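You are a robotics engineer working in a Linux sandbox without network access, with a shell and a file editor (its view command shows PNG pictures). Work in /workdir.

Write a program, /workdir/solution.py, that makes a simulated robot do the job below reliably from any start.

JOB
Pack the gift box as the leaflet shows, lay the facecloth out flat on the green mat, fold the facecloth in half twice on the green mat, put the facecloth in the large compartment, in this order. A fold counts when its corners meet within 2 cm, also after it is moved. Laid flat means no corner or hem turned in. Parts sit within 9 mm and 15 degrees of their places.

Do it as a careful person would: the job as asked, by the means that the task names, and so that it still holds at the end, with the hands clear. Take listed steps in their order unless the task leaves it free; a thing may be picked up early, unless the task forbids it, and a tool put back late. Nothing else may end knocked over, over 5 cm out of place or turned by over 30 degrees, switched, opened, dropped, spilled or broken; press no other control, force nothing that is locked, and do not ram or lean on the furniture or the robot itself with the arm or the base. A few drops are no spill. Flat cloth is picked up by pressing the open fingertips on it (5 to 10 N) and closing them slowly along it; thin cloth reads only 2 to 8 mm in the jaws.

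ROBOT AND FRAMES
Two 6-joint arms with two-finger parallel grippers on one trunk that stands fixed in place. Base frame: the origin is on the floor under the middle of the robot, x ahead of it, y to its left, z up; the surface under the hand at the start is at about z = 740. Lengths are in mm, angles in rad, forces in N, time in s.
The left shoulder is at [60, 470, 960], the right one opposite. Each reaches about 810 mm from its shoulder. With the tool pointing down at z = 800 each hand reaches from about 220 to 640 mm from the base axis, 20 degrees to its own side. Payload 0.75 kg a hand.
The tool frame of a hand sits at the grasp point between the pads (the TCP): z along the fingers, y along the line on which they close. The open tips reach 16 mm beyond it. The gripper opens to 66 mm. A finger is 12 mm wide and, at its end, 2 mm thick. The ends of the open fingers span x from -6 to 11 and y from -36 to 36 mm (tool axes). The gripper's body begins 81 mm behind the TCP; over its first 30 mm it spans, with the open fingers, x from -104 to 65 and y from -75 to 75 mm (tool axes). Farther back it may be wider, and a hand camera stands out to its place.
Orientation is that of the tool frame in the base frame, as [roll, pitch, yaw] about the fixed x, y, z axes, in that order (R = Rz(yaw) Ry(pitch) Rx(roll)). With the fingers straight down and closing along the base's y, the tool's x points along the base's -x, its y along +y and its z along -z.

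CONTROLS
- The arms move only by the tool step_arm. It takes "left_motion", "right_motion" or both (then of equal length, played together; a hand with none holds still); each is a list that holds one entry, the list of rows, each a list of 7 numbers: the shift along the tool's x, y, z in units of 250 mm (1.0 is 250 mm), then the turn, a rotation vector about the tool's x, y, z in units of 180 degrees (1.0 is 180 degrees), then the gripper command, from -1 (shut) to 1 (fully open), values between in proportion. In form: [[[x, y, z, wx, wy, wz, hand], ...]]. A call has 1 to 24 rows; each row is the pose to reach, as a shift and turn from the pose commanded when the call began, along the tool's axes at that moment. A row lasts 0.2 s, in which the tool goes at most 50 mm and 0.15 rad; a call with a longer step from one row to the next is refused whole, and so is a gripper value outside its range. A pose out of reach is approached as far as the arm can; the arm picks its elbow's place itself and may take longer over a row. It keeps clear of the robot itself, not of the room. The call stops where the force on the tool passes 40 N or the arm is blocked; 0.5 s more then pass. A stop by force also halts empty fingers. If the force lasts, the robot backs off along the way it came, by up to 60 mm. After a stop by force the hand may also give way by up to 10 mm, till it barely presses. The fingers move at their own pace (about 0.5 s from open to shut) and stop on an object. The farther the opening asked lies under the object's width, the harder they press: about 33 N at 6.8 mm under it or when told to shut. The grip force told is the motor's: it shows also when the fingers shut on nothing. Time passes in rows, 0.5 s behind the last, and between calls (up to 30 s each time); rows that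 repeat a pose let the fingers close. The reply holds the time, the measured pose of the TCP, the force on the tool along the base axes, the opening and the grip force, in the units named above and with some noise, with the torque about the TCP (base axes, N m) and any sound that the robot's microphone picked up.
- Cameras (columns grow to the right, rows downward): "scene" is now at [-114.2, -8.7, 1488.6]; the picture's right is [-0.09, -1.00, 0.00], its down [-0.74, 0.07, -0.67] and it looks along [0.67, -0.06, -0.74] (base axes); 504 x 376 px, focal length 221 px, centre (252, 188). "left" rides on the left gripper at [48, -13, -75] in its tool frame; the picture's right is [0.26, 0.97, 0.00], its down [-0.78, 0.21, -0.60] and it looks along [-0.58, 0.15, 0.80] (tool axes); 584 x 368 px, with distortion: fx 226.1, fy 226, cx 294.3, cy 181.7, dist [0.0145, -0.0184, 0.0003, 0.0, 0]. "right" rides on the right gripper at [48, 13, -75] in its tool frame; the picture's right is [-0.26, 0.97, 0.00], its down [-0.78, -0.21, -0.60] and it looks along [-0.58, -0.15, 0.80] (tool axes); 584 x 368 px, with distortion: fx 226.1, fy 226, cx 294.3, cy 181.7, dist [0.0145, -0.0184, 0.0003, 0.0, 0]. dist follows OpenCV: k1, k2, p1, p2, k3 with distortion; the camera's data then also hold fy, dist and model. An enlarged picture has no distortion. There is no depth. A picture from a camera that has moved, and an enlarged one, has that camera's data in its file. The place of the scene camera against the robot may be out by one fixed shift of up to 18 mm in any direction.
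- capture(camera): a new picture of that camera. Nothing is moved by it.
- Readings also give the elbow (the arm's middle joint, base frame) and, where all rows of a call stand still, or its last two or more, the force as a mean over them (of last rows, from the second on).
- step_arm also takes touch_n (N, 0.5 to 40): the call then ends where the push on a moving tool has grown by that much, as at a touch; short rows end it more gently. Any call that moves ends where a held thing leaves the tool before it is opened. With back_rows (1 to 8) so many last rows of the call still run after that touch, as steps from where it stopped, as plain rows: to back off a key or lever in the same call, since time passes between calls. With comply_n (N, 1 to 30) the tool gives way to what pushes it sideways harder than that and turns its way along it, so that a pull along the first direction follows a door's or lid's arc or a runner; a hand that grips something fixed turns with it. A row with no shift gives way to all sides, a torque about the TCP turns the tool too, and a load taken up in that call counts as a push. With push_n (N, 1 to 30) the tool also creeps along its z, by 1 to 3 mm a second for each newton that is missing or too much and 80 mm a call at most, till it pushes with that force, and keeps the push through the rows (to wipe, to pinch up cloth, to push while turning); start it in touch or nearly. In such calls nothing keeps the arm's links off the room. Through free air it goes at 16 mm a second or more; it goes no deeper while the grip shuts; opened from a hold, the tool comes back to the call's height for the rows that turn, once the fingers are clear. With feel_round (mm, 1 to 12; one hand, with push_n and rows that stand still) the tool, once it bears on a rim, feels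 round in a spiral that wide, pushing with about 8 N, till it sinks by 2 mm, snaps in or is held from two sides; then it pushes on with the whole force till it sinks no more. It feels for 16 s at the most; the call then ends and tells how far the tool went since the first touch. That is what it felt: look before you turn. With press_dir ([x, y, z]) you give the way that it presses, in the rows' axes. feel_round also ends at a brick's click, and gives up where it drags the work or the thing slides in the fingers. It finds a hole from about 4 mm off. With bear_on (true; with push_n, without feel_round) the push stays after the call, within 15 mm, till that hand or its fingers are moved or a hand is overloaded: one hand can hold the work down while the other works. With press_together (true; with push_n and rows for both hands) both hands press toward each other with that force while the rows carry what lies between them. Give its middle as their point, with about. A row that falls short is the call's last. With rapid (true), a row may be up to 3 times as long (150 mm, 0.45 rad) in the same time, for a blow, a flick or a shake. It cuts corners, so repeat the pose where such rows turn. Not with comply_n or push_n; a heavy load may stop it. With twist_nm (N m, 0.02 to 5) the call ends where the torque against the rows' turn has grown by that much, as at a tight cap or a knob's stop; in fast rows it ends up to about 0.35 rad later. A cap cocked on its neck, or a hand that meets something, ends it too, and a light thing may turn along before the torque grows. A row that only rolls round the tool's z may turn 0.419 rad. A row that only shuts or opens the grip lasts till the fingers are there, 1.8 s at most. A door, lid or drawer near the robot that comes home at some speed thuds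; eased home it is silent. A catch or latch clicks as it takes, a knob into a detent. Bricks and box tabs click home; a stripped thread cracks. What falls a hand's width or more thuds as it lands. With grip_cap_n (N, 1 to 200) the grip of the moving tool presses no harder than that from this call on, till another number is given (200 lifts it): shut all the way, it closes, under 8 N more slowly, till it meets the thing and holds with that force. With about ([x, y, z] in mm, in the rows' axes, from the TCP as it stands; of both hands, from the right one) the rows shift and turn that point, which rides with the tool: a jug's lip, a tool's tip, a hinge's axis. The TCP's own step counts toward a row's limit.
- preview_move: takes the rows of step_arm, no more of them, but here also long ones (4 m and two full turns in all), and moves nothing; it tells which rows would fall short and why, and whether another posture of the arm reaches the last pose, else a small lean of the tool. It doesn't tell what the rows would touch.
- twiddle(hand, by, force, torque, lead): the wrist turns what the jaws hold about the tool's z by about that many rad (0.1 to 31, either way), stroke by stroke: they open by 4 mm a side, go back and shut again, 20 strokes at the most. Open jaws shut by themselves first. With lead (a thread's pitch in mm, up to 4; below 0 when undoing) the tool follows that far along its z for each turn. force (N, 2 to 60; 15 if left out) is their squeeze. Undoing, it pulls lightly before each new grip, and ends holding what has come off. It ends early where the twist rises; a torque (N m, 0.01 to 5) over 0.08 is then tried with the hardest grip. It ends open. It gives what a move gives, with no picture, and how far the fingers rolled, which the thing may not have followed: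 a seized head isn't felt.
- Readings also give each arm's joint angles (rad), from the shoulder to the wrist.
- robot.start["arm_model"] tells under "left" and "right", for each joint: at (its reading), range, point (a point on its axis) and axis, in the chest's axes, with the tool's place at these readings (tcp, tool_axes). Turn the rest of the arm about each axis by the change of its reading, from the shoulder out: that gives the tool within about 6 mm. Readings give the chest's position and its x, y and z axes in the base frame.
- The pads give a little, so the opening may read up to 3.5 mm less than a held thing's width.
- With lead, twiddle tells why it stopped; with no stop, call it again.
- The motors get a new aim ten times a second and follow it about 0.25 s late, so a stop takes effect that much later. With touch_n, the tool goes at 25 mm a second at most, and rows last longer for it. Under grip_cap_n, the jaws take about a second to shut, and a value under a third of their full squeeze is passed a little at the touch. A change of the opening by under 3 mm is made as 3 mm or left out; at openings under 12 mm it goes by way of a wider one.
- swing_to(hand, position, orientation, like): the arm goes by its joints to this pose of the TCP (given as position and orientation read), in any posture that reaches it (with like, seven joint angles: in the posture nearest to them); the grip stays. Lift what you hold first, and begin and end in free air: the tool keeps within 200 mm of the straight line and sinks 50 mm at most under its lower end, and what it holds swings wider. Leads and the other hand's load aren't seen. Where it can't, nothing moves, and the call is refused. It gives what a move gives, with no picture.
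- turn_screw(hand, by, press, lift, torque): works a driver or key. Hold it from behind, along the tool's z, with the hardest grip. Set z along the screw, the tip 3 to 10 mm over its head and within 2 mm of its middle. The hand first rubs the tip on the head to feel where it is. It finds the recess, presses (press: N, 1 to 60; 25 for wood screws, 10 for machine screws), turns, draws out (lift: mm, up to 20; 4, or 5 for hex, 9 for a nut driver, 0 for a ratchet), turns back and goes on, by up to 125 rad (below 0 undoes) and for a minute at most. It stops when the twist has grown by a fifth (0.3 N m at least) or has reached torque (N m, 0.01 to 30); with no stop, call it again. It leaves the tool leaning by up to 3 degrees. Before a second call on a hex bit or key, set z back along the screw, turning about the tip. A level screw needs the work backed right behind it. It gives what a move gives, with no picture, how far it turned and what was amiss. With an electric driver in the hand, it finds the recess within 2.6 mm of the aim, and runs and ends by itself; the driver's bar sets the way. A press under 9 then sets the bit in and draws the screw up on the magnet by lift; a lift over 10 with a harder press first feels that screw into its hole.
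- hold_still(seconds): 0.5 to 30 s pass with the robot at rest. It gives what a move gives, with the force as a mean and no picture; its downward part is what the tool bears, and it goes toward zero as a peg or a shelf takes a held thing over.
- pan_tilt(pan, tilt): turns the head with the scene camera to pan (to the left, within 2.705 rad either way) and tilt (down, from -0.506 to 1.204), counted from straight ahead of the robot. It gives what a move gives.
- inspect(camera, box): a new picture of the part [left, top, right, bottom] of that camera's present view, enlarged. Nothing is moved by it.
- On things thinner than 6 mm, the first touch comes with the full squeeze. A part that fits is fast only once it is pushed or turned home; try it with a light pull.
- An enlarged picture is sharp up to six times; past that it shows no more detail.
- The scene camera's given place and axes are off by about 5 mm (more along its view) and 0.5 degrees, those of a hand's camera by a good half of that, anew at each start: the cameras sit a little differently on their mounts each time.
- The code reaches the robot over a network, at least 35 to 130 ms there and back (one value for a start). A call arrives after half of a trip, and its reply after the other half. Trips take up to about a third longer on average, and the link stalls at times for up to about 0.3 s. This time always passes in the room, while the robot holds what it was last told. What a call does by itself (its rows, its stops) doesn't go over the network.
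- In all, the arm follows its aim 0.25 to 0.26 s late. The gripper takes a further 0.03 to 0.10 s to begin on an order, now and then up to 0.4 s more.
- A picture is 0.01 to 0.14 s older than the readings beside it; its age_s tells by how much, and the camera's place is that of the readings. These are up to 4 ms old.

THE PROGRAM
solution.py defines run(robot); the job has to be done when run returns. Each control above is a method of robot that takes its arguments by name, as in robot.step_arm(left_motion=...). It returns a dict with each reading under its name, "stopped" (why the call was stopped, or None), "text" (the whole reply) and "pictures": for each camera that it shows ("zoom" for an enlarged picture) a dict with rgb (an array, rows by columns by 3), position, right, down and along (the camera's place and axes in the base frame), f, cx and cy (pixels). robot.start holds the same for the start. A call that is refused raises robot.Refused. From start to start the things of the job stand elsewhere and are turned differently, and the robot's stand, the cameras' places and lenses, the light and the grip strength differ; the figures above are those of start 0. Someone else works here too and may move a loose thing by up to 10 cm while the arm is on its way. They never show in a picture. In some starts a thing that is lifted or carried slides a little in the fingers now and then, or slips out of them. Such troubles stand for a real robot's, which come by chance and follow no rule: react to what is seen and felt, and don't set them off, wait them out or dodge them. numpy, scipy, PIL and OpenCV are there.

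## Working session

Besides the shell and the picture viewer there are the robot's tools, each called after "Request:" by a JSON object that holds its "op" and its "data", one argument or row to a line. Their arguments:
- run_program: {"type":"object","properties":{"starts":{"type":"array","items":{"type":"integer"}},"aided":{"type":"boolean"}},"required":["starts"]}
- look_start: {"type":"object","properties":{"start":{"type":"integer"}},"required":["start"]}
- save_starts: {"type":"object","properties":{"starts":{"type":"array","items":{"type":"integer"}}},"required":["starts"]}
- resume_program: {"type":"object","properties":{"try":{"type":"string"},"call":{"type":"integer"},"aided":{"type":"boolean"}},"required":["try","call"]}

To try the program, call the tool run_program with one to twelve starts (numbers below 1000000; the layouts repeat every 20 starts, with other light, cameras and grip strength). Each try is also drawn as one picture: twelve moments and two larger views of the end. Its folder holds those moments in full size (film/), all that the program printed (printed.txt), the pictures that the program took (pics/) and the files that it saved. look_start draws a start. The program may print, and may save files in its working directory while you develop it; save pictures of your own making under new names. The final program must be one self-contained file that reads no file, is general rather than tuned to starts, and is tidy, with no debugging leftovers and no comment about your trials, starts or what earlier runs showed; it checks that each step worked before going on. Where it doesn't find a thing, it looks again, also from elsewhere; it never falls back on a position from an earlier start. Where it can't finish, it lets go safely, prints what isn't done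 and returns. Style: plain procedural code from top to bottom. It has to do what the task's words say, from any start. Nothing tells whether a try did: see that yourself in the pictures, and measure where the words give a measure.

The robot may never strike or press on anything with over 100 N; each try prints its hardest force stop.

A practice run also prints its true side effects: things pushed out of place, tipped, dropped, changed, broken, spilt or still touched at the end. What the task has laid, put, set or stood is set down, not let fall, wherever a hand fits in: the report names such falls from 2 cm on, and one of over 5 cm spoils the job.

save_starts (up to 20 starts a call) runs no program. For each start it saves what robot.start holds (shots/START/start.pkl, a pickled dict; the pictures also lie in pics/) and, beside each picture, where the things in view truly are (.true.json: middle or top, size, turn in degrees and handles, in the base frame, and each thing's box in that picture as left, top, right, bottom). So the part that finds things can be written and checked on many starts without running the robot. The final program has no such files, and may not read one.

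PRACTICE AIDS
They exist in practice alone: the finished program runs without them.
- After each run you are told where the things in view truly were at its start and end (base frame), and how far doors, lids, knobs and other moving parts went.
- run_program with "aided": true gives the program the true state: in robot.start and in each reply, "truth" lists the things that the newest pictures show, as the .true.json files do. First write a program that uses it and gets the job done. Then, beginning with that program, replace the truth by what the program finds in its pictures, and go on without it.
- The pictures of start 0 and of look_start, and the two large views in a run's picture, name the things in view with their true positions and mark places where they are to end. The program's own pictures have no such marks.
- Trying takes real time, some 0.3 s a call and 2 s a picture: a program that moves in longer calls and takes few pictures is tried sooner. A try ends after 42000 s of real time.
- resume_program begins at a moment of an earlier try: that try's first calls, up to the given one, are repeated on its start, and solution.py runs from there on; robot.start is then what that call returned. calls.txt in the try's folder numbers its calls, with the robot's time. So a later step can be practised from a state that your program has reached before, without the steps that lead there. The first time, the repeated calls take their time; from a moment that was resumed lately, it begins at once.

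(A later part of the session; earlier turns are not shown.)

```bash
cd /workdir; cat dev/m6_cloth.py
```

```text
# ---------------------------------------------------------------- handling the cloth

CLOTH_GRIP = 18.0                           # N


def tips_now(hand):
    return carry(tool_now(hand), (0, 0, TIP))


def tips_pose(point, yaw, lean):
    """The hand pose with the fingertips at this point; `lean` is a level vector in degrees."""
    pose = np.r_[point, yaw, lean[:2]]
    return shifted(pose, -TIP * pose_frame(pose)[:3, 2])


def outward(hand, point):
    return unit((point[:3] - S['shoulder'][hand]) * (1, 1, 0))


def has_room(hand, pose):
    """Whether the fingers and the gripper's body, which is a cross seen from them, keep off the box, the goods and the other hand."""
    skin, other = S['skin'][hand], HANDS[hand == 'left']
    points = carry(pose_frame(pose), np.r_[skin[(abs(skin[:, 0]) < 50) | (abs(skin[:, 1]) < 40)], finger_skin(44)])
    return clearance(points) > 8 and distance.cdist(points, carry(tool_now(other), S['skin'][other])).min() > 35


def hold_pose(hand, point, yaw, lean=(0, 0, 0)):
    """A pose with the fingertips at this point, or near it, that leans outward as far as the arm's reach calls for."""
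    for extra in sorted(range(-30, 85, 2), key=abs):
        pose = tips_pose(point, yaw, lean + extra * outward(hand, point))
        if reachable(hand, pose):
            return pose
    out = outward(hand, point)
    return within_reach(hand, tips_pose(point, bearing(out) + np.clip(wrap(yaw - bearing(out)), -120, 120), 40 * out))


def pinch_pose(hand, point, across):
    """A pose with both fingertips down at the point, closing at right angles to the bearing `across` if it can; or None."""
    out, options = bearing(outward(hand, point)), []
    for half_turn, swerve, lean in itertools.product((0, 180), (0, -10, 10, -20, 20, -30, 30, -45, 45, -60, 60), range(-30, 46, 3)):
        yaw = out + wrap(across + half_turn + swerve - out)
        options.append((2 * abs(swerve) + abs(lean) + abs(yaw - out) / 6, yaw, lean))
    for _, yaw, lean in sorted(options):
        pose = tips_pose(point + 6 * abs(np.sin(np.radians(lean))) * UP, yaw, lean * heading(yaw))
        if all(reachable(hand, shifted(pose, z * UP)) and has_room(hand, shifted(pose, z * UP)) for z in (-6, 60)):
            return pose
    return None


def holds_cloth(hand):
    return opening(hand) > 1.2 and S['reply'][hand + '_finger_force'] > 2.5


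def squeeze(*hands):
    """Jaws that have stopped on soft folds may press only lightly; under a cap on the grip they follow the cloth as it gives."""
    set_jaws({hand: 0 for hand in hands}, grip_cap_n=CLOTH_GRIP)


def slipped():
    return 'left the tool' in (S['reply']['stopped'] or '')


def gather(hand):
    """Shut the fingers slowly along the cloth on which they press."""
    for _ in range(6):
        S['width'][hand] = opening(hand)
        if set_jaws({hand: 0}, 1 + int(opening(hand) / 8)) or not slipped():
            break
    return not S['reply']['stopped']


def pinch(poses, height, width=34.0, lift=30.0):
    """Press open fingertips on cloth that lies so high over the poses, shut them slowly and lift a little."""
    def raised(by):
        return {hand: within_reach(hand, shifted(pose, by * UP)) for hand, pose in poses.items()}

    if any(pose is None for pose in poses.values()):
        return False
    if not move_hands([raised(height + 100), raised(height + 35)], widths={hand: width for hand in poses}, step=40, turn=7.5):
        return False
    settle(*poses, within=2, tries=1)
    for depth in (3, 6, 9):
        if not move_hands([raised(height + 5), raised(-depth)], step=12, grip_cap_n=200) or not all(map(gather, poses)):
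            return False
        squeeze(*poses)
        log('pinch', depth, [(opening(h), S['reply'][h + '_finger_force'], S['reply'][h + '_ft_force'][2], round(float(tips_now(h)[2] - MAT_TOP), 1)) for h in poses])  #D
        for _ in range(2):
            move_hands([raised(lift)], widths={hand: 0 for hand in poses}, step=12)
        poses = {hand: pose for hand, pose in poses.items() if not holds_cloth(hand)}
        if not poses:
            return True
        width = min(width + 8, 66)
        set_jaws({hand: width for hand in poses})
    return False


def grip_pose(hand, point, body):
    """The pose for a pinch whose ridge runs toward the bearing `body`; remembers that way in the hand."""
    pose = pinch_pose(hand, point, body)
    S['body'][hand] = 0.0 if pose is None else wrap(body - pose[3])
    return pose


def yaw_for(hand, body_bearing, point):
    """The yaw at which the held cloth leaves the fingers toward this bearing, within the wrist's range."""
    out = bearing(outward(hand, point))
    return out + np.clip(wrap(body_bearing - S['body'][hand] - out), -140, 140)


def side_pose(point, back):
    """The right hand level, camera below, pointing to the left at this point from so far back."""
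    return pose_at(point - (0, back, 0), 75, 90, 90)


def block(middle, half_x, half_y, below, above):
    return np.array([middle + (x, y, z) for x in (-half_x, half_x) for y in (-half_y, half_y) for z in (-below, above)])


def lowest_point(near):
    """The lowest tip of the hanging cloth and the way up from it, from three pictures of the right hand."""
    sights = []
    for aside in (-45, 45, 0):
        go('right', side_pose(near + (aside, 0, 10), 175), 66, rest=2)
        view = look('right')
        rows, columns = np.nonzero(cloth_mask(view, block(near, 130, 110, 45, 220)))
        if len(rows) < 200:
            return None, None
        lines = sight_lines(view, np.c_[columns, rows])
        sights.append((view['frame'][:3, 3], unit(lines[np.argsort(lines[:, 2] / lines[:, 1])[:6]].mean(axis=0))))
    across = np.concatenate([np.eye(3) - np.outer(line, line) for _, line in sights])
    aims = np.concatenate([eye - line * (line @ eye) for eye, line in sights])
    tip = np.linalg.lstsq(across, aims, rcond=None)[0]
    eye = sights[-1][0]
    spokes = eye + lines * (tip[1] - eye[1]) / lines[:, 1:2] - tip
    ring = spokes[abs(np.linalg.norm(spokes, axis=1) - 24) < 5]
    log('tip', tip, 'residual', norm(across @ tip - aims), 'true', corners()[corners()[:, 2].argmin()], 'ring', len(ring))
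    if norm(across @ tip - aims) > 5 or len(ring) < 20:
        return tip, None
    return tip, unit(ring.mean(axis=0))


def take_lowest_corner():
    """The left hand lifts the cloth clear, and the right one takes the corner that hangs lowest."""
    near = vec(S['box'][0] - 95, S['mat'][1] - 90, TABLE + 150)
    rise, top = tips_now('left') * (1, 1, 0) + (MAT_TOP + 200) * UP, near + (0, 25, 370)
    go('left', [hold_pose('left', rise, S['aim']['left'][3]), hold_pose('left', top, yaw_for('left', -90, top))], step=35)
    go('right', [pose_at(near + vec(0, -230, 110), 60, 30, 90), pose_at(near + vec(0, -195, 40), 75, 80, 90)], 66, step=40, turn=7.5)
    reaches = itertools.cycle((6, 20, 34))
    for _ in range(8):
        tip, inward = lowest_point(near) if holds_cloth('left') else (None, None)
        if tip is None:
            return False
        if np.any(abs(tip - near - (0, 0, 15)) > (38, 55, 30)):
            top += np.clip(near - tip, -60, 60)
            go('left', hold_pose('left', top, S['aim']['left'][3]), step=15, rest=8)
        elif inward is not None:
            grip = tip + 20 * inward
            go('right', side_pose(grip, 90))
            settle('right', within=2, tries=1)
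            go('right', side_pose(grip, -next(reaches)), step=15, rest=1, grip_cap_n=200)
            set_jaws({'right': 0}, 3)
            squeeze('right')
            log('grab', opening('right'), S['reply']['right_finger_force'])  #D
            if holds_cloth('right'):
                S['body']['right'] = 0.0
                return holds_cloth('left')
            go('right', side_pose(grip, 100), 66)
    return False


def pair_poses(left_tips, right_tips, line, splay=0.0):
    """Both hands' poses for holding the cloth, which runs from the right one toward the bearing `line`.

    `splay` turns the hands toward the cloth where it trails on the right of that line.
    """
    holds = zip(HANDS, (left_tips, right_tips), (line + 180 + splay, line - splay))
    return {hand: hold_pose(hand, point, yaw_for(hand, body, point)) for hand, point, body in holds}


def move_hands(path, **options):
    """Take the hands through a list of poses for each of them."""
    return move({hand: [poses[hand] for poses in path] for hand in path[0]}, **options)


def move_pair(path, **options):
    """True if both hands went through these poses and still hold the cloth."""
    return move_hands(path, **options) and all(map(holds_cloth, path[0]))


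def tent_poses(x, z, span, splay=0, left_rise=0):
    right = on_mat(-130, -130, MAT_TOP + z) + x * heading(-10)
    return pair_poses(right + np.sqrt(span ** 2 - left_rise ** 2) * heading(80) + left_rise * UP, right, 80, splay)


def lay_tent():
    """Stretch the cloth between two opposite corners and drag it down, so that a third corner trails away from the robot."""
    span = hands_apart()
    start = tent_poses(100, 300, 0.93 * span)
    move_pair([{hand: (S['aim'][hand] + start[hand]) / 2 for hand in HANDS}, start], step=25, turn=5)
    span = stretch(lambda span: tent_poses(100, 300, span), span)
    if not move_pair([tent_poses(165, 225, span)], step=20, rest=3):
        return False
    snap('tent', [tips_now('left'), tips_now('right'), on_mat(100, 50)], 60)  #D
    return move_pair([tent_poses(150, 175, span), tent_poses(50, 85, span, 10), tent_poses(0, 60, span, 20, -50)], step=18)


def hands_apart():
    return norm(tips_now('left') - tips_now('right'))


def stretch(poses_at, span):
    """Part the hands from this span until the cloth holds them back; returns the span that keeps it taut."""
    while span < 400 and move_pair([poses_at(span)], step=10, rest=1) and span - hands_apart() < 7:
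        span += 18
    log('stretch', span, hands_apart())
    return hands_apart() + 5


def sheet_poses(x, z, span):
    """Both hands across the mat, `span` apart; x and z are one value for both, or the left hand's and the right one's."""
    x, z = np.broadcast_to(x, 2), np.broadcast_to(z, 2)
    half = np.sqrt(span ** 2 - np.ptp(x) ** 2 - np.ptp(z) ** 2) / 2
    return pair_poses(on_mat(x[0], half - 4, MAT_TOP + z[0]), on_mat(x[1], -half - 4, MAT_TOP + z[1]), 90 + S['mat'][2])


def far_corners():
    """How far ahead on the mat the far hem ends on the left and on the right."""
    H['ftag'] = 'held'  #D
    outline = seen_from('mat', np.insert(flat_view()['outline'], 2, MAT_TOP, axis=1))
    H['ftag'] = 'flat'  #D
    left, right = (outline[abs(outline[:, 1] - y) < 20, 0].max(initial=0) for y in (85, -85))
    return (left + right) / 2 + vec(0.7, -0.7) * (left - right)


def lay_square():
    """Stretch the cloth between two neighbouring corners and drag it down toward the robot, till its far hem lands in place."""
    span, hanging = min(hands_apart(), 230), vec(270, 258)
    start = sheet_poses(0, 305, span)
    move_pair([{hand: (S['aim'][hand] + start[hand]) / 2 for hand in HANDS}, start], step=25, turn=5)
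    span = stretch(lambda span: sheet_poses(0, 305, span), span + 15)
    for attempt in range(4):
        if not move_pair([sheet_poses(x, hanging + 32, span) for x in (60, 140)], step=20, rest=4):
            return
        snap('sheet', [tips_now('left'), tips_now('right'), on_mat(130, 0)], 60)  #D
        path = [(137, hanging + 16), (123, hanging - 2), (77, hanging - 32), (100 - hanging / 2, hanging / 2), (143 - hanging, 38), (127 - hanging, 13)]
        if not move_pair([sheet_poses(x, z, span) for x, z in path], step=18):
            return
        short = 127 - far_corners()
        log('LAY', attempt, hanging, 'short', short)  #D
        if abs(short).max() < 14 or attempt == 3 or short.max() > 110:
            return
        move_pair([sheet_poses(x, z, span) for x, z in ((-90, 90), (-20, 220))], step=25)
        hanging = np.clip(hanging - 0.85 * short, 190, 280)


def tips_aim(hand):
    return carry(pose_frame(S['aim'][hand]), (0, 0, TIP))


def let_go(*hands):
    """Open the hands, draw them back along their fingers, and raise them."""
    set_jaws({hand: 30 for hand in hands}, 2)
    back = {hand: shifted(S['aim'][hand], -28 * pose_frame(S['aim'][hand])[:3, 2]) for hand in hands}
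    move({hand: [back[hand], within_reach(hand, shifted(back[hand], 90 * UP))] for hand in hands}, step=20)


def put_down():
    """Lower whatever the hands still hold onto the mat, let go of it, and take them away."""
    shut = [hand for hand in HANDS if S['width'][hand] < 5]
    holding = [hand for hand in shut if holds_cloth(hand)]
    height = max([tips_aim(hand)[2] - MAT_TOP for hand in holding], default=0)
    if len(holding) == 2 and height > 70:
        move_pair([sheet_poses(x, z, min(hands_apart(), 240)) for x, z in ((80, 250), (-110, 15))], step=20)
    elif len(holding) == 1 and height > 45:
        hand = holding[0]
        park(HANDS[hand == 'left'])
        stops = [(20, -30, min(height, 340)), (-110, -100 * MIRROR[hand], 12)][int(height < 120):]
        go(hand, [hold_pose(hand, on_mat(x, y, MAT_TOP + z), S['aim'][hand][3]) for x, y, z in stops], step=20)
    if shut:
        let_go(*shut)
    park(*HANDS)


def corner_pose(cloth, corner):
    """The left hand's pose for pinching a corner: along a hem where it lies flat, else along the line to the cloth's middle."""
    if corner['doubt'] < 4 and corner['angle'] > 72:
        hem = max(corner['sides'], key=lambda side: abs(side @ outward('left', corner['tip'])))
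        return grip_pose('left', corner['tip'] + 28 * corner['inward'], bearing(hem))
    inward = unit(cloth['middle'] - corner['tip'])
    return grip_pose('left', corner['tip'] + (26 if corner['doubt'] < 4 else 18) * inward, bearing(inward))


def pinch_corner(skip):
    """The left hand pinches the corner of the lying cloth that promises best, or a later one."""
    def rank(corner):
        spot = corner['tip'] + 26 * corner['inward']
        awkward = seen_from('mat', spot)[:2].min() < 15 - MAT_HALF or spot[0] < 250
        return awkward, corner['doubt'] if cloth['area'] > 0.5 * SIDE ** 2 else -norm(corner['tip'] - cloth['middle'])

    cloth = survey_cloth()
    corners = [corner for corner in sorted(cloth['corners'], key=rank)[:4] if corner_pose(cloth, corner) is not None]
    return any(pinch({'left': corner_pose(cloth, corner)}, corner['height']) for corner in (corners * 12)[skip:skip + 1])


def pinch_apex():
    """The left hand lets go of its corner and takes the one that trails, a neighbour of the right hand's."""
    let_go('left')
    held, corners = tips_now('right'), survey_cloth()['corners']
    for corner in [corner for corner in corners if 150 < norm(corner['tip'] - held) < 300][:1]:
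        hem = max(corner['sides'], key=lambda side: side @ (held - corner['tip']))
        return pinch({'left': grip_pose('left', corner['tip'] + 28 * corner['inward'], bearing(hem))}, corner['height'])
    return False


def fetch_cloth():
    """The right hand brings the cloth back onto the mat if it lies in the box or over its wall."""
    for _ in range(4):
        view = look_at(compartment(70), 20)
        inside = ndimage.distance_transform_edt(cloth_mask(view, compartment(70)))
        spots = carry(place_frame(S['box']), level_grid((-130, -50), (-60, 71), BOX_FLOOR, 10).reshape(-1, 3))
        depths = sample(inside, project(view, spots + 12 * UP)) * norm(spots[0] - view['frame'][:3, 3]) / view['focal'][0]
        if depths.max() < 8:
            return
        if pinch({'right': grip_pose('right', spots[depths.argmax()], S['box'][2] + 90)}, 30, 44):
            go('right', [hold_pose('right', in_box(-90, y, TABLE + z), S['aim']['right'][3]) for y, z in ((20, 200), (40, 370))], step=25)
        put_down()


def flatten_cloth():
    """Open the cloth out and lay it down, again and again until it lies flat on the mat; returns its top view."""
    misses = 0
    for _ in range(14):
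        fetch_cloth()
        cloth = flat_view()
        if lies_flat(cloth) and lies_in_place(cloth):
            return cloth
        misses = 0 if pinch_corner(misses) else misses + 1
        if not misses and take_lowest_corner() and lay_tent() and pinch_apex():
            lay_square()
        put_down()
    raise RuntimeError('the facecloth does not lie flat')


def first_fold(cloth):
    """Pinch the middles of the side hems, lift the cloth doubled, and drag it down away from the robot."""
    near_right, near_left, far_left, far_right = square_corners(cloth)
    right, left = (nearest_rim(cloth, far + (SIDE / 2 - 1) * unit(near - far)) for near, far in ((near_right, far_right), (near_left, far_left)))
    along = unit(left - right)
    poses = {'right': grip_pose('right', right + 20 * along, bearing(along)), 'left': grip_pose('left', left - 20 * along, bearing(-along))}
    log('fold poses', poses, bearing(along))  #D
    if not pinch(poses, 5, 44):
        return False
    span, x = hands_apart(), seen_from('mat', (left + right) / 2)[0]
    move_pair([sheet_poses(x, 160, span), sheet_poses(-150, 160, span)], step=20)
    span = stretch(lambda span: sheet_poses(-185, 150, span), span + 10)
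    if not move_pair([sheet_poses(-185, 145, span)], rest=2):
        return False
    settle(*HANDS, within=8, tries=0)
    snap('hang', [tips_now('left'), tips_now('right'), on_mat(-150, 0)], 60)  #D
    path = [(14, 124), (55, 90), (95, 55), (135, 25), (160, 12), (175, 8)]
    return move_pair([sheet_poses(dragged - 185, z, span) for dragged, z in path], step=15)


def scoop_pose(hand, lower_tip, inward, width):
    """The pose that leans toward `inward` as far as the gripper's body allows, with the lower fingertip at this point."""
    tilt = min(60 if hand == 'left' else 55, 45 + width / 4)
    across = np.cos(np.radians(tilt)) * inward + np.sin(np.radians(tilt)) * UP
    return hold_pose(hand, lower_tip + (width / 2 + 2) * across, wrap(bearing(inward) + 90, 180), tilt * inward)


def scoop(hand, edge, inward, depth, width):
    """Work the lower finger over the mat under an edge and shut the upper one on it; returns where it gripped.

    The finger saws along the edge as it goes in, so that the hems ride up on it and are not pushed ahead.
    """
    def pose(x, z, aside=0, opened=width):
        return scoop_pose(hand, edge + x * inward + z * UP + aside * np.cross(UP, inward), inward, opened)

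    def lag():
        return tips_aim(hand) - tips_now(hand)

    go(hand, [within_reach(hand, shifted(pose(-17, 0), z * UP)) for z in (130, 20)], width, step=40, turn=7.5)
    settle(hand, within=1.5, tries=2)
    go(hand, [pose(-17, 6), pose(-17, -2)], step=8)
    level = -2 - lag()[2]
    log('scoop probe', level, lag(), S['reply'][hand + '_ft_force'])  #D
    go(hand, pose(-7, level), step=4)
    log('scoop trial', lag(), S['reply'][hand + '_ft_force'])  #D
    level += min(0, lag()[2]) - 0.5
    strokes = [pose(x, level + np.clip(x - 7, 0, 14) / 7, 13 * (-1) ** k) for k, x in enumerate(np.linspace(-4, depth, 10))]
    go(hand, [*strokes, pose(depth, level + 2)], step=9)
    log('scoop in', lag(), S['reply'][hand + '_ft_force'])  #D
    go(hand, pose(depth, level + 1), grip_cap_n=200)
    H['tag'] = 'edge'; look(hand); H['tag'] = 'edgeH'; look_at([edge], 80); H['tag'] = None; log('IN', stack())  #D
    for _ in range(4):
        widths = [*np.arange(opening(hand) - 6, 9, -6), 0]
        play({hand: [pose(depth, level + 1, 0, max(opened, 10)) for opened in widths]}, {hand: widths})
        if not slipped():
            break
    squeeze(hand)
    return tips_now(hand)


def short_end(cloth, side):
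    """The near corner at the left (1) or right (-1) end of the folded cloth, and the way along that end."""
    outline = cloth['outline']
    k = np.argmax(outline @ heading(S['mat'][2] + side * 135)[:2])
    hems = [fit_line(outline[(k + sense * np.arange(10, 80)) % len(outline)])[:2] for sense in (1, -1)]
    along = max((way for _, way in hems), key=lambda way: way @ heading(S['mat'][2])[:2])
    corner = crossing(*hems[0], *hems[1])
    return np.r_[corner if norm(corner - outline[k]) < 15 else outline[k], cloth['floor']], np.r_[along, 0]


def lean_back(hand, point, way, yaw, most):
    """A pose at the point with the wrist ahead of the fingers toward `way`, by `most` degrees or as many as it can."""
    poses = (tips_pose(point, yaw, -lean * way) for lean in np.arange(most, -30, -3))
    return next((pose for pose in poses if reachable(hand, pose)), None) if most else None


def slip_off(hand, way, width, aside):
    """Open, lower finger nearly still, then draw the fingers off the held edge: so far toward `way`, and up."""
    tool = pose_frame(S['aim'][hand])
    upper = tool[:3, 1] * -np.sign(tool[:3, 1] @ way)
    opened = within_reach(hand, shifted(S['aim'][hand], 0.3 * (width - opening(hand)) * (upper @ UP * UP + 0.4 * upper)))
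    go(hand, opened, width, step=3, rest=1)
    first = shifted(opened, aside * way + 8 * UP)
    go(hand, [within_reach(hand, shifted(first, z * UP + extra * way)) for z, extra in ((0, 0), (35, 8), (110, 8))], step=10)


def take_end(hand, cloth, offset, depth, width):
    """Scoop up the folded cloth's end on this hand's side, and look that no layer stays behind.

    Returns how far the grip lies from the near corner, along that end and inward; or None.
    """
    side = -MIRROR[hand]
    for attempt in range(3):
        corner, along = short_end(cloth, side)
        inward = side * np.cross(along, UP)
        gripped = scoop(hand, corner + (offset - 7 * attempt) * along, inward, depth, width) - corner
        low = S['aim'][hand]
        go(hand, [within_reach(hand, shifted(low, x * inward + z * UP)) for x, z in ((2, 20), (22, 70))], step=12)
        H['ftag'] = 'lifted'  #D
        stayed = top_values(flat_view(), 'mask', [corner + s * along + t * inward for s in (5, 10, 15) for t in (12, 18, 24)]).mean()
        H['ftag'] = 'flat'; log('TAKE', hand, opening(hand), 'stayed', stayed, gripped @ along, gripped @ inward, stack())  #D
        if holds_cloth(hand) and stayed < 0.4:
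            return gripped @ along, gripped @ inward
        go(hand, [shifted(low, 20 * UP), shifted(low, 8 * UP)], step=12)
        slip_off(hand, -inward, width, depth + 10)
        park(hand)
        cloth = flat_view()
    return None


def second_fold(cloth):
    """Take both layers at the strip's left end, draw the strip away from the box, and turn that half over like a page."""
    grip = take_end('left', cloth, 52, 26, 60)
    if grip is None:
        return False
    corner, along = short_end(cloth, -1)
    away, start = heading(S['mat'][2] + 90), tips_aim('left') * (1, 1, 0) + MAT_TOP * UP
    go('left', hold_pose('left', start + 50 * UP, S['aim']['left'][3], -10 * away), step=12)
    for _ in range(3):
        pull = BOX_WIDE + 188 - seen_from('box', corner)[1]
        if pull < 6:
            break
        start += (pull + 15) * away
        go('left', hold_pose('left', start + 50 * UP, S['aim']['left'][3], -10 * away), step=12)
        H['ftag'] = 'pulled'  #D
        corner, along = short_end(flat_view(), -1)
        H['ftag'] = 'flat'; log('PULLED', stack())  #D
    if H.get('ease', 10):
        go('left', shifted(S['aim']['left'], -12 * away), step=12)
        stroke(corner + 35 * (along + away), -away, H.get('ease', 10))
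        H['ftag'] = 'eased'  #D
        corner, along = short_end(flat_view(), -1)
        H['ftag'] = 'flat'; log('EASED', stack())  #D
    end = corner + (grip[0] + 9) * along + (grip[1] - 13) * np.cross(UP, along)
    way, yaw = unit(end - start), bearing(along)
    path = [hold_pose('left', start + share * (end - start) + z * UP, yaw, lean * way) for share, z, lean in ((0.22, 72, 10), (0.5, 88, 5))]
    path += [lean_back('left', start + share * (end - start) + z * UP, way, yaw, lean) for share, z, lean in ((0.8, 62, 25), (0.97, 30, 42), (1, 18, 42))]
    go('left', path[:4], step=12)
    settle('left', within=2, tries=1)
    go('left', path[4], step=12)
    snap('turn', [start, end], 90); log('TURNED', stack(), S['aim']['left'], tips_now('left') - tips_aim('left'))  #D
    held = holds_cloth('left')
    slip_off('left', way, 36, 30)
    return held


def stroke(spot, way, travel):
    """The shut right hand presses on the top layer at this spot and slides it so far toward `way`."""
    pose = pinch_pose('right', spot - 2 * UP, bearing(way) + 90)
    if pose is None:
        return
    go('right', [within_reach('right', shifted(pose, z * UP)) for z in (130, 25)], 0, step=40, turn=7.5)
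    settle('right', within=2, tries=1)
    go('right', pose, step=5, rest=1)
    start, reach = tips_now('right'), travel + 4
    for _ in range(3):
        go('right', shifted(pose, reach * way), step=4)
        slid = (tips_now('right') - start) @ way
        log('stroke', tips_now('right') - start, start - spot, S['reply']['right_ft_force'])  #D
        if slid > travel - 2:
            break
        reach += min(8, travel - slid)
    go('right', [within_reach('right', shifted(pose, slid * way + z * UP)) for z in (0, 30, 110)], step=12)
    S['width']['right'] = 66.0
    park('right')


def stow_cloth(cloth):
    """Take all four layers at their hems, lift the packet over the wall and drag it down in the large compartment."""
    def pose(y, z, lean):
        return hold_pose('right', in_box(grip[0] - 146, y, BOX_FLOOR + z), S['box'][2], lean * heading(S['box'][2] + 90))

    grip = take_end('right', cloth, 64, 34, 50)
    if grip is None:
        return False
    here, deeper = seen_from('box', tips_aim('right'))[1], grip[1] - 39
    go('right', [pose(here + 5, 100, 35), pose(here + 10, 185, 25), pose(80, 185, 5), pose(80, 140 - deeper, 0)], step=15, rest=3)
    snap('carry', [tips_now('right'), in_box(-67, 60)], 90)  #D
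    go('right', [pose(*step) for step in ((72, 113 - deeper, 3), (38, 78 - deeper, 12), (2, 45, 20), (deeper - 20, 20, 22), (deeper - 27, 14, 22))], step=12)
    snap('carry', [tips_now('right'), in_box(-67, 60)], 90); log('LAID', stack('box'))  #D
    held = holds_cloth('right')
    slip_off('right', heading(S['box'][2] - 90), 60, 8)
    return held
```

```bash
cd /workdir; cat dev/m0_core.py
```

```text
"""Pack the gift box, then flatten the facecloth, fold it twice and put it in the box.

Lengths are in mm, in a frame in which the table top lies at z = TABLE.  A hand pose is
[x, y, z, yaw, lean_x, lean_y] (degrees): the tool points down, is turned by yaw about the
vertical, and its fingers then lean toward (lean_x, lean_y).
"""
import itertools

import cv2
import numpy as np
from scipy import ndimage
from scipy.spatial import distance
from scipy.spatial.transform import Rotation

TABLE = 740.0
TIP = 16.0                                  # the fingertips reach this far beyond the TCP
FINGER = [(16, (-6, 6), 2), (-20, (-9, 13), 17), (-50, (-13, 20), 34), (-68, (-14, 20), 40)]   # z, x span, thickness
ROW_SHIFT, ROW_TURN = 49.0, 0.145             # the most that one row may do
HANDS = ('left', 'right')
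MIRROR = {'left': -1.0, 'right': 1.0}       # sense of the waist and roll joints
JOINTS = [0, 1, 3, 4, 5, 6]                 # the readings that belong to real joints
PARK = {'left': [250, 480, 1080, 0, 0, 0], 'right': [230, -600, 1080, 0, 0, 0]}
DOWN = np.diag([-1.0, 1.0, -1.0])
UP = np.array([0.0, 0.0, 1.0])

S = {}                                      # the robot, and all that has been measured


# ---------------------------------------------------------------- geometry

def vec(*values):
    return np.array(values, float)


def norm(v):
    return float(np.linalg.norm(v))


def unit(v):
    v = np.asarray(v, float)
    return v / (np.linalg.norm(v, axis=-1, keepdims=True) + 1e-12)


def rot(rotation_vector):
    return cv2.Rodrigues(np.asarray(rotation_vector, float))[0]


def rotvec(matrix):
    return cv2.Rodrigues(np.ascontiguousarray(matrix[:3, :3]))[0].ravel()


def rot_y(angle):
    c, s = np.cos(angle), np.sin(angle)
    return np.array([[c, 0, s], [0, 1, 0], [-s, 0, c]])


def rot_z(angle):
    c, s = np.cos(angle), np.sin(angle)
    return np.array([[c, -s, 0], [s, c, 0], [0, 0, 1]])


def frame(rotation, position):
    matrix = np.eye(4)
    matrix[:3, :3], matrix[:3, 3] = rotation, position
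    return matrix


def flat_frame(x, y, z, yaw):
    return frame(rot_z(np.radians(yaw)), (x, y, z))


def carry(matrix, points):
    return np.asarray(points, float) @ matrix[:3, :3].T + matrix[:3, 3]


def wrap(degrees, period=360.0):
    return (degrees + period / 2) % period - period / 2


def bearing(v):
    return float(np.degrees(np.arctan2(v[1], v[0])))


def heading(degrees):
    return vec(np.cos(np.radians(degrees)), np.sin(np.radians(degrees)), 0)


def pose_at(point, yaw=0.0, lean=0.0, toward=None):
    """A hand pose whose fingers lean toward the bearing `toward` (the yaw, if not given)."""
    return np.r_[point, yaw, lean * heading(yaw if toward is None else toward)[:2]]


def shifted(pose, shift):
    return np.r_[pose[:3] + np.asarray(shift, float), pose[3:]]


def pose_frame(pose):
    lean = rot(np.radians([pose[5], -pose[4], 0]))
    return frame(lean @ rot_z(np.radians(pose[3])) @ DOWN, pose[:3])


def frame_pose(hand, matrix):
    """The hand pose of a tool frame, with the yaw on the branch that the wrist can turn to."""
    fingers = matrix[:3, 2]
    lean = np.degrees(np.arccos(np.clip(-fingers[2], -1, 1))) * unit(fingers[:2])
    yaw = bearing(-(rot(np.radians([lean[1], -lean[0], 0])).T @ matrix[:3, 0]))
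    outward = bearing(matrix[:3, 3] - S['shoulder'][hand])
    return np.r_[matrix[:3, 3], outward + wrap(yaw - outward), lean]


# ---------------------------------------------------------------- the arms

def model_tool(hand, q):
    """The tool frame that the robot itself reckons from the joint angles q."""
    upper, bend, fore, palm = S['links']
    waist = rot_z(MIRROR[hand] * q[0])
    forearm = waist @ rot_y(q[1] + q[2])
    tool = forearm @ rot_z(MIRROR[hand] * q[3]) @ rot_y(q[4]) @ rot_z(MIRROR[hand] * q[5])
    wrist = S['shoulder'][hand] + upper * (waist @ rot_y(q[1] + bend))[:, 2] + fore * forearm[:, 2]
    return frame(tool, wrist + palm * tool[:, 2])


def model_joints(hand, tool):
    """The inverse of model_tool, or None where the arm is too short."""
    upper, bend, fore, palm = S['links']
    wrist = tool[:3, 3] - palm * tool[:3, 2] - S['shoulder'][hand]
    span = norm(wrist)
    if span > upper + fore - 0.5:
        return None
    waist = np.arctan2(wrist[1], wrist[0])
    lift = np.arccos(wrist[2] / span) - np.arccos((upper ** 2 + span ** 2 - fore ** 2) / (2 * upper * span))
    elbow = np.arccos((span ** 2 - upper ** 2 - fore ** 2) / (2 * upper * fore))
    rest = (rot_z(waist) @ rot_y(lift + elbow)).T @ tool[:3, :3]
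    roll, spin = np.arctan2(rest[1, 2], rest[0, 2]), np.arctan2(rest[2, 1], -rest[2, 0])
    side = MIRROR[hand]
    return vec(side * waist, lift - bend, elbow + bend, side * roll, np.arccos(np.clip(rest[2, 2], -1, 1)), side * spin)


def true_tool(hand, q, errors=None):
    """Where the tool truly is, given the arm's calibrated joint offsets and mounting."""
    errors = S['errors'][hand] if errors is None else errors
    return arm_mount(hand, errors) @ model_tool(hand, q + errors[:6])


def arm_mount(hand, errors):
    lean = rot([errors[9], errors[10], 0])
    return frame(lean, S['shoulder'][hand] - lean @ S['shoulder'][hand] + errors[6:9])


def joints_for(hand, pose):
    """The joint readings at which the tool truly stands at this pose, or None."""
    errors = S['errors'][hand]
    q = model_joints(hand, np.linalg.inv(arm_mount(hand, errors)) @ pose_frame(pose))
    return None if q is None else q - errors[:6]


def reachable(hand, pose):
    """Whether the pose keeps the arm short of full stretch, of its joint limits and of a straight wrist."""
    q = joints_for(hand, pose)
    if q is None or abs(pose[3] - bearing(pose[:3] - S['shoulder'][hand])) > 175:
        return False
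    low, high = S['limits'][hand]
    return bool(np.all(q > low + 0.1) and np.all(q < high - 0.035) and q[2] > 0.5 and q[4] > 0.2)


def read_tool(hand):
    roll, pitch, yaw = S['reply'][hand + '_orientation']
    return frame(rot_z(yaw) @ rot_y(pitch) @ rot([roll, 0, 0]), S['reply'][hand + '_position'])


def read_joints(hand):
    q = model_joints(hand, read_tool(hand))
    return np.array(S['reply'][hand + '_joint angles'])[JOINTS] if q is None else q


def tool_now(hand):
    return true_tool(hand, read_joints(hand))


def opening(hand):
    return S['reply'][hand + '_grip_width']


def joint_lead(hand, q):
    """How far the command must run ahead of each soft joint to make up for sag and friction."""
    upper, bend, fore, palm = S['links']
    elbow_arm = (fore * np.sin(q[1] + q[2]) + palm / 2 * np.sin(q[1] + q[2] + q[4])) / 1000
    shoulder_arm = elbow_arm + upper * np.sin(q[1] + bend) / 1000
    sag = vec(0, 2 - 44 * shoulder_arm, -36 * elbow_arm, 0, 0, 0)
    friction = vec(4.5, 1 + 25 * shoulder_arm, 10, 3.5, 3.5, 5.5)
    return (sag + friction * S['sliding'][hand]) / 1000 + S['trim'][hand]


def start_robot(robot):
    model = robot.start['arm_model']
    points, at = np.array(model['left']['point']), model['left']['at']
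    upper = points[3] - points[1]
    S.update(robot=robot, reply=robot.start, scene_error=np.zeros(6))
    S['links'] = (norm(upper), np.arccos(upper[2] / norm(upper)) - at[1],
                  norm(points[5] - points[3]), norm(model['left']['tcp'] - points[5]))
    for key in ('shoulder', 'limits', 'errors', 'trim', 'sliding', 'command', 'unsure', 'aim', 'width', 'camera', 'whole',
                'mat_tint', 'skin', 'body', 'goods'):
        S[key] = {}
    for hand in HANDS:
        S['shoulder'][hand] = np.add(model[hand]['point'][1], robot.start['chest position'])
        S['limits'][hand] = np.array(model[hand]['range'])[JOINTS].T
        S['errors'][hand], S['trim'][hand], S['sliding'][hand] = np.zeros(17), np.zeros(6), np.zeros(6)
        S['command'][hand], S['unsure'][hand], S['width'][hand] = read_tool(hand), True, 66.0
        S['aim'][hand] = frame_pose(hand, tool_now(hand))
        S['camera'][hand] = np.linalg.inv(read_tool(hand)) @ told_camera(robot.start['pictures'][hand])
        S['skin'][hand] = np.concatenate(body_parts(hand))


def pin_command(hand):
    """Rows are relative to the commanded pose, which a stop leaves in doubt: command it outright."""
    q = read_joints(hand)
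    S['trim'][hand] = np.zeros(6)
    tool = model_tool(hand, q + joint_lead(hand, q))
    angles = [np.arctan2(tool[2, 1], tool[2, 2]), -np.arcsin(tool[2, 0]), np.arctan2(tool[1, 0], tool[0, 0])]
    try:
        S['reply'] = S['robot'].swing_to(hand=hand, position=tool[:3, 3].tolist(), orientation=np.array(angles).tolist(),
                                         like=S['reply'][hand + '_joint angles'])
    except S['robot'].Refused:
        return
    S['command'][hand], S['unsure'][hand] = tool, bool(S['reply']['stopped'])


def command_frames(hand, poses):
    """The tool frames to command so that the arm truly passes through these poses."""
    frames, last = [S['command'][hand]], read_joints(hand)
    for pose in poses:
        while (q := joints_for(hand, pose)) is None:
            pose = shifted(pose, 3 * unit(S['shoulder'][hand] - pose[:3]))
        S['sliding'][hand] = np.clip(S['sliding'][hand] + (q - last) / 0.001, -1, 1)
        step = np.linalg.inv(frames[-1]) @ model_tool(hand, q + joint_lead(hand, q))
        share = 1 / max(1, norm(step[:3, 3]) / ROW_SHIFT, norm(rotvec(step)) / ROW_TURN)
        frames.append(frames[-1] @ frame(rot(share * rotvec(step)), share * step[:3, 3]))
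        last = q
    return frames[1:]


def send(frames, widths, **options):
    """One step_arm call through a tool frame and an opening per row.  True if nothing stopped it."""
    for hand in frames:
        steps = [np.linalg.inv(S['command'][hand]) @ tool for tool in frames[hand]]
        rows = np.round([[*step[:3, 3] / 250, *rotvec(step) / np.pi, width / 33 - 1] for step, width in zip(steps, widths[hand])], 6)
        options[hand + '_motion'] = [rows.tolist()]
    S['reply'] = S['robot'].step_arm(**options)
    for hand in frames:
        S['command'][hand], S['width'][hand] = frames[hand][-1], widths[hand][-1]
        if S['reply']['stopped'] or 'push_n' in options or norm(read_tool(hand)[:3, 3] - frames[hand][-1][:3, 3]) > 60:
            S['command'][hand], S['aim'][hand] = read_tool(hand), frame_pose(hand, tool_now(hand))
            S['unsure'][hand] = True
    return not S['reply']['stopped']


def play(paths, widths, **options):
    """One call through a hand pose and an opening per row."""
    frames = {hand: command_frames(hand, poses) for hand, poses in paths.items()}
    S['aim'].update({hand: poses[-1] for hand, poses in paths.items()})
    return send(frames, widths, **options)


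def move(routes, widths=None, step=30.0, turn=6.0, rest=0, **options):
    """Take the hands together along straight legs through their waypoints (one or a list each).

    `step` and `turn` are the most that a row may do; `widths` are the openings to reach meanwhile.
    """
    routes = {hand: np.atleast_2d(np.array(route, float)) for hand, route in routes.items()}
    for hand in routes:
        if S['unsure'][hand] and S['aim'][hand][2] > TABLE + 190:
            pin_command(hand)
    paths = {hand: [S['aim'][hand]] for hand in routes}
    for leg in range(max(map(len, routes.values()))):
        spans = {hand: route[min(leg, len(route) - 1)] - paths[hand][-1] for hand, route in routes.items()}
        rows = int(np.ceil(max(max(norm(d[:3]) / step, norm(d[3:]) / turn, 0.5) for d in spans.values())))
        for hand, span in spans.items():
            paths[hand] += [paths[hand][-1] + span * (row + 1) / rows for row in range(rows)]
    jaws = {hand: np.linspace(S['width'][hand], (widths or {}).get(hand, S['width'][hand]), len(path)) for hand, path in paths.items()}
    paths = {hand: path[1:] + path[-1:] * rest for hand, path in paths.items()}
    jaws = {hand: [*jaw[1:], *[jaw[-1]] * rest] for hand, jaw in jaws.items()}
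    total = len(next(iter(paths.values())))
    for rows in np.array_split(np.arange(total), int(np.ceil(total / 24))):
        part = slice(rows[0], rows[-1] + 1)
        if not play({h: paths[h][part] for h in paths}, {h: jaws[h][part] for h in paths}, **options):
            return False
    return True


def go(hand, route, width=None, **options):
    return move({hand: route}, None if width is None else {hand: width}, **options)


def settle(*hands, within=1.0, tries=3):
    """Correct hands in free air until they stand within so many mm of their aims."""
    for attempt in range(tries + 1):
        late = []
        for hand in hands:
            gap = np.linalg.inv(tool_now(hand)) @ pose_frame(S['aim'][hand])
            S['trim'][hand] += np.clip(joints_for(hand, S['aim'][hand]) - read_joints(hand), -0.03, 0.03) * abs(S['sliding'][hand])
            if max(norm(gap[:3, 3]), 80 * norm(rotvec(gap))) > within:
                late.append(hand)
        if not late or attempt == tries:
            return
        move({hand: S['aim'][hand] for hand in hands})


def set_jaws(widths, rows=1, **options):
    """Open or shut hands where they stand, over so many rows."""
    jaws = {hand: [*np.linspace(S['width'][hand], width, rows + 1)[1:], width] for hand, width in widths.items()}
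    return send({hand: [S['command'][hand]] * (rows + 1) for hand in widths}, jaws, **options)


def park(*hands):
    """Raise the hands, then take them out of the head camera's view of the table."""
    routes = {}
    for hand in hands:
        lift = max(0, TABLE + 230 - S['aim'][hand][2])
        routes[hand] = [within_reach(hand, shifted(S['aim'][hand], share * lift * UP)) for share in (0.4, 1)] + [PARK[hand]]
    move(routes)
```

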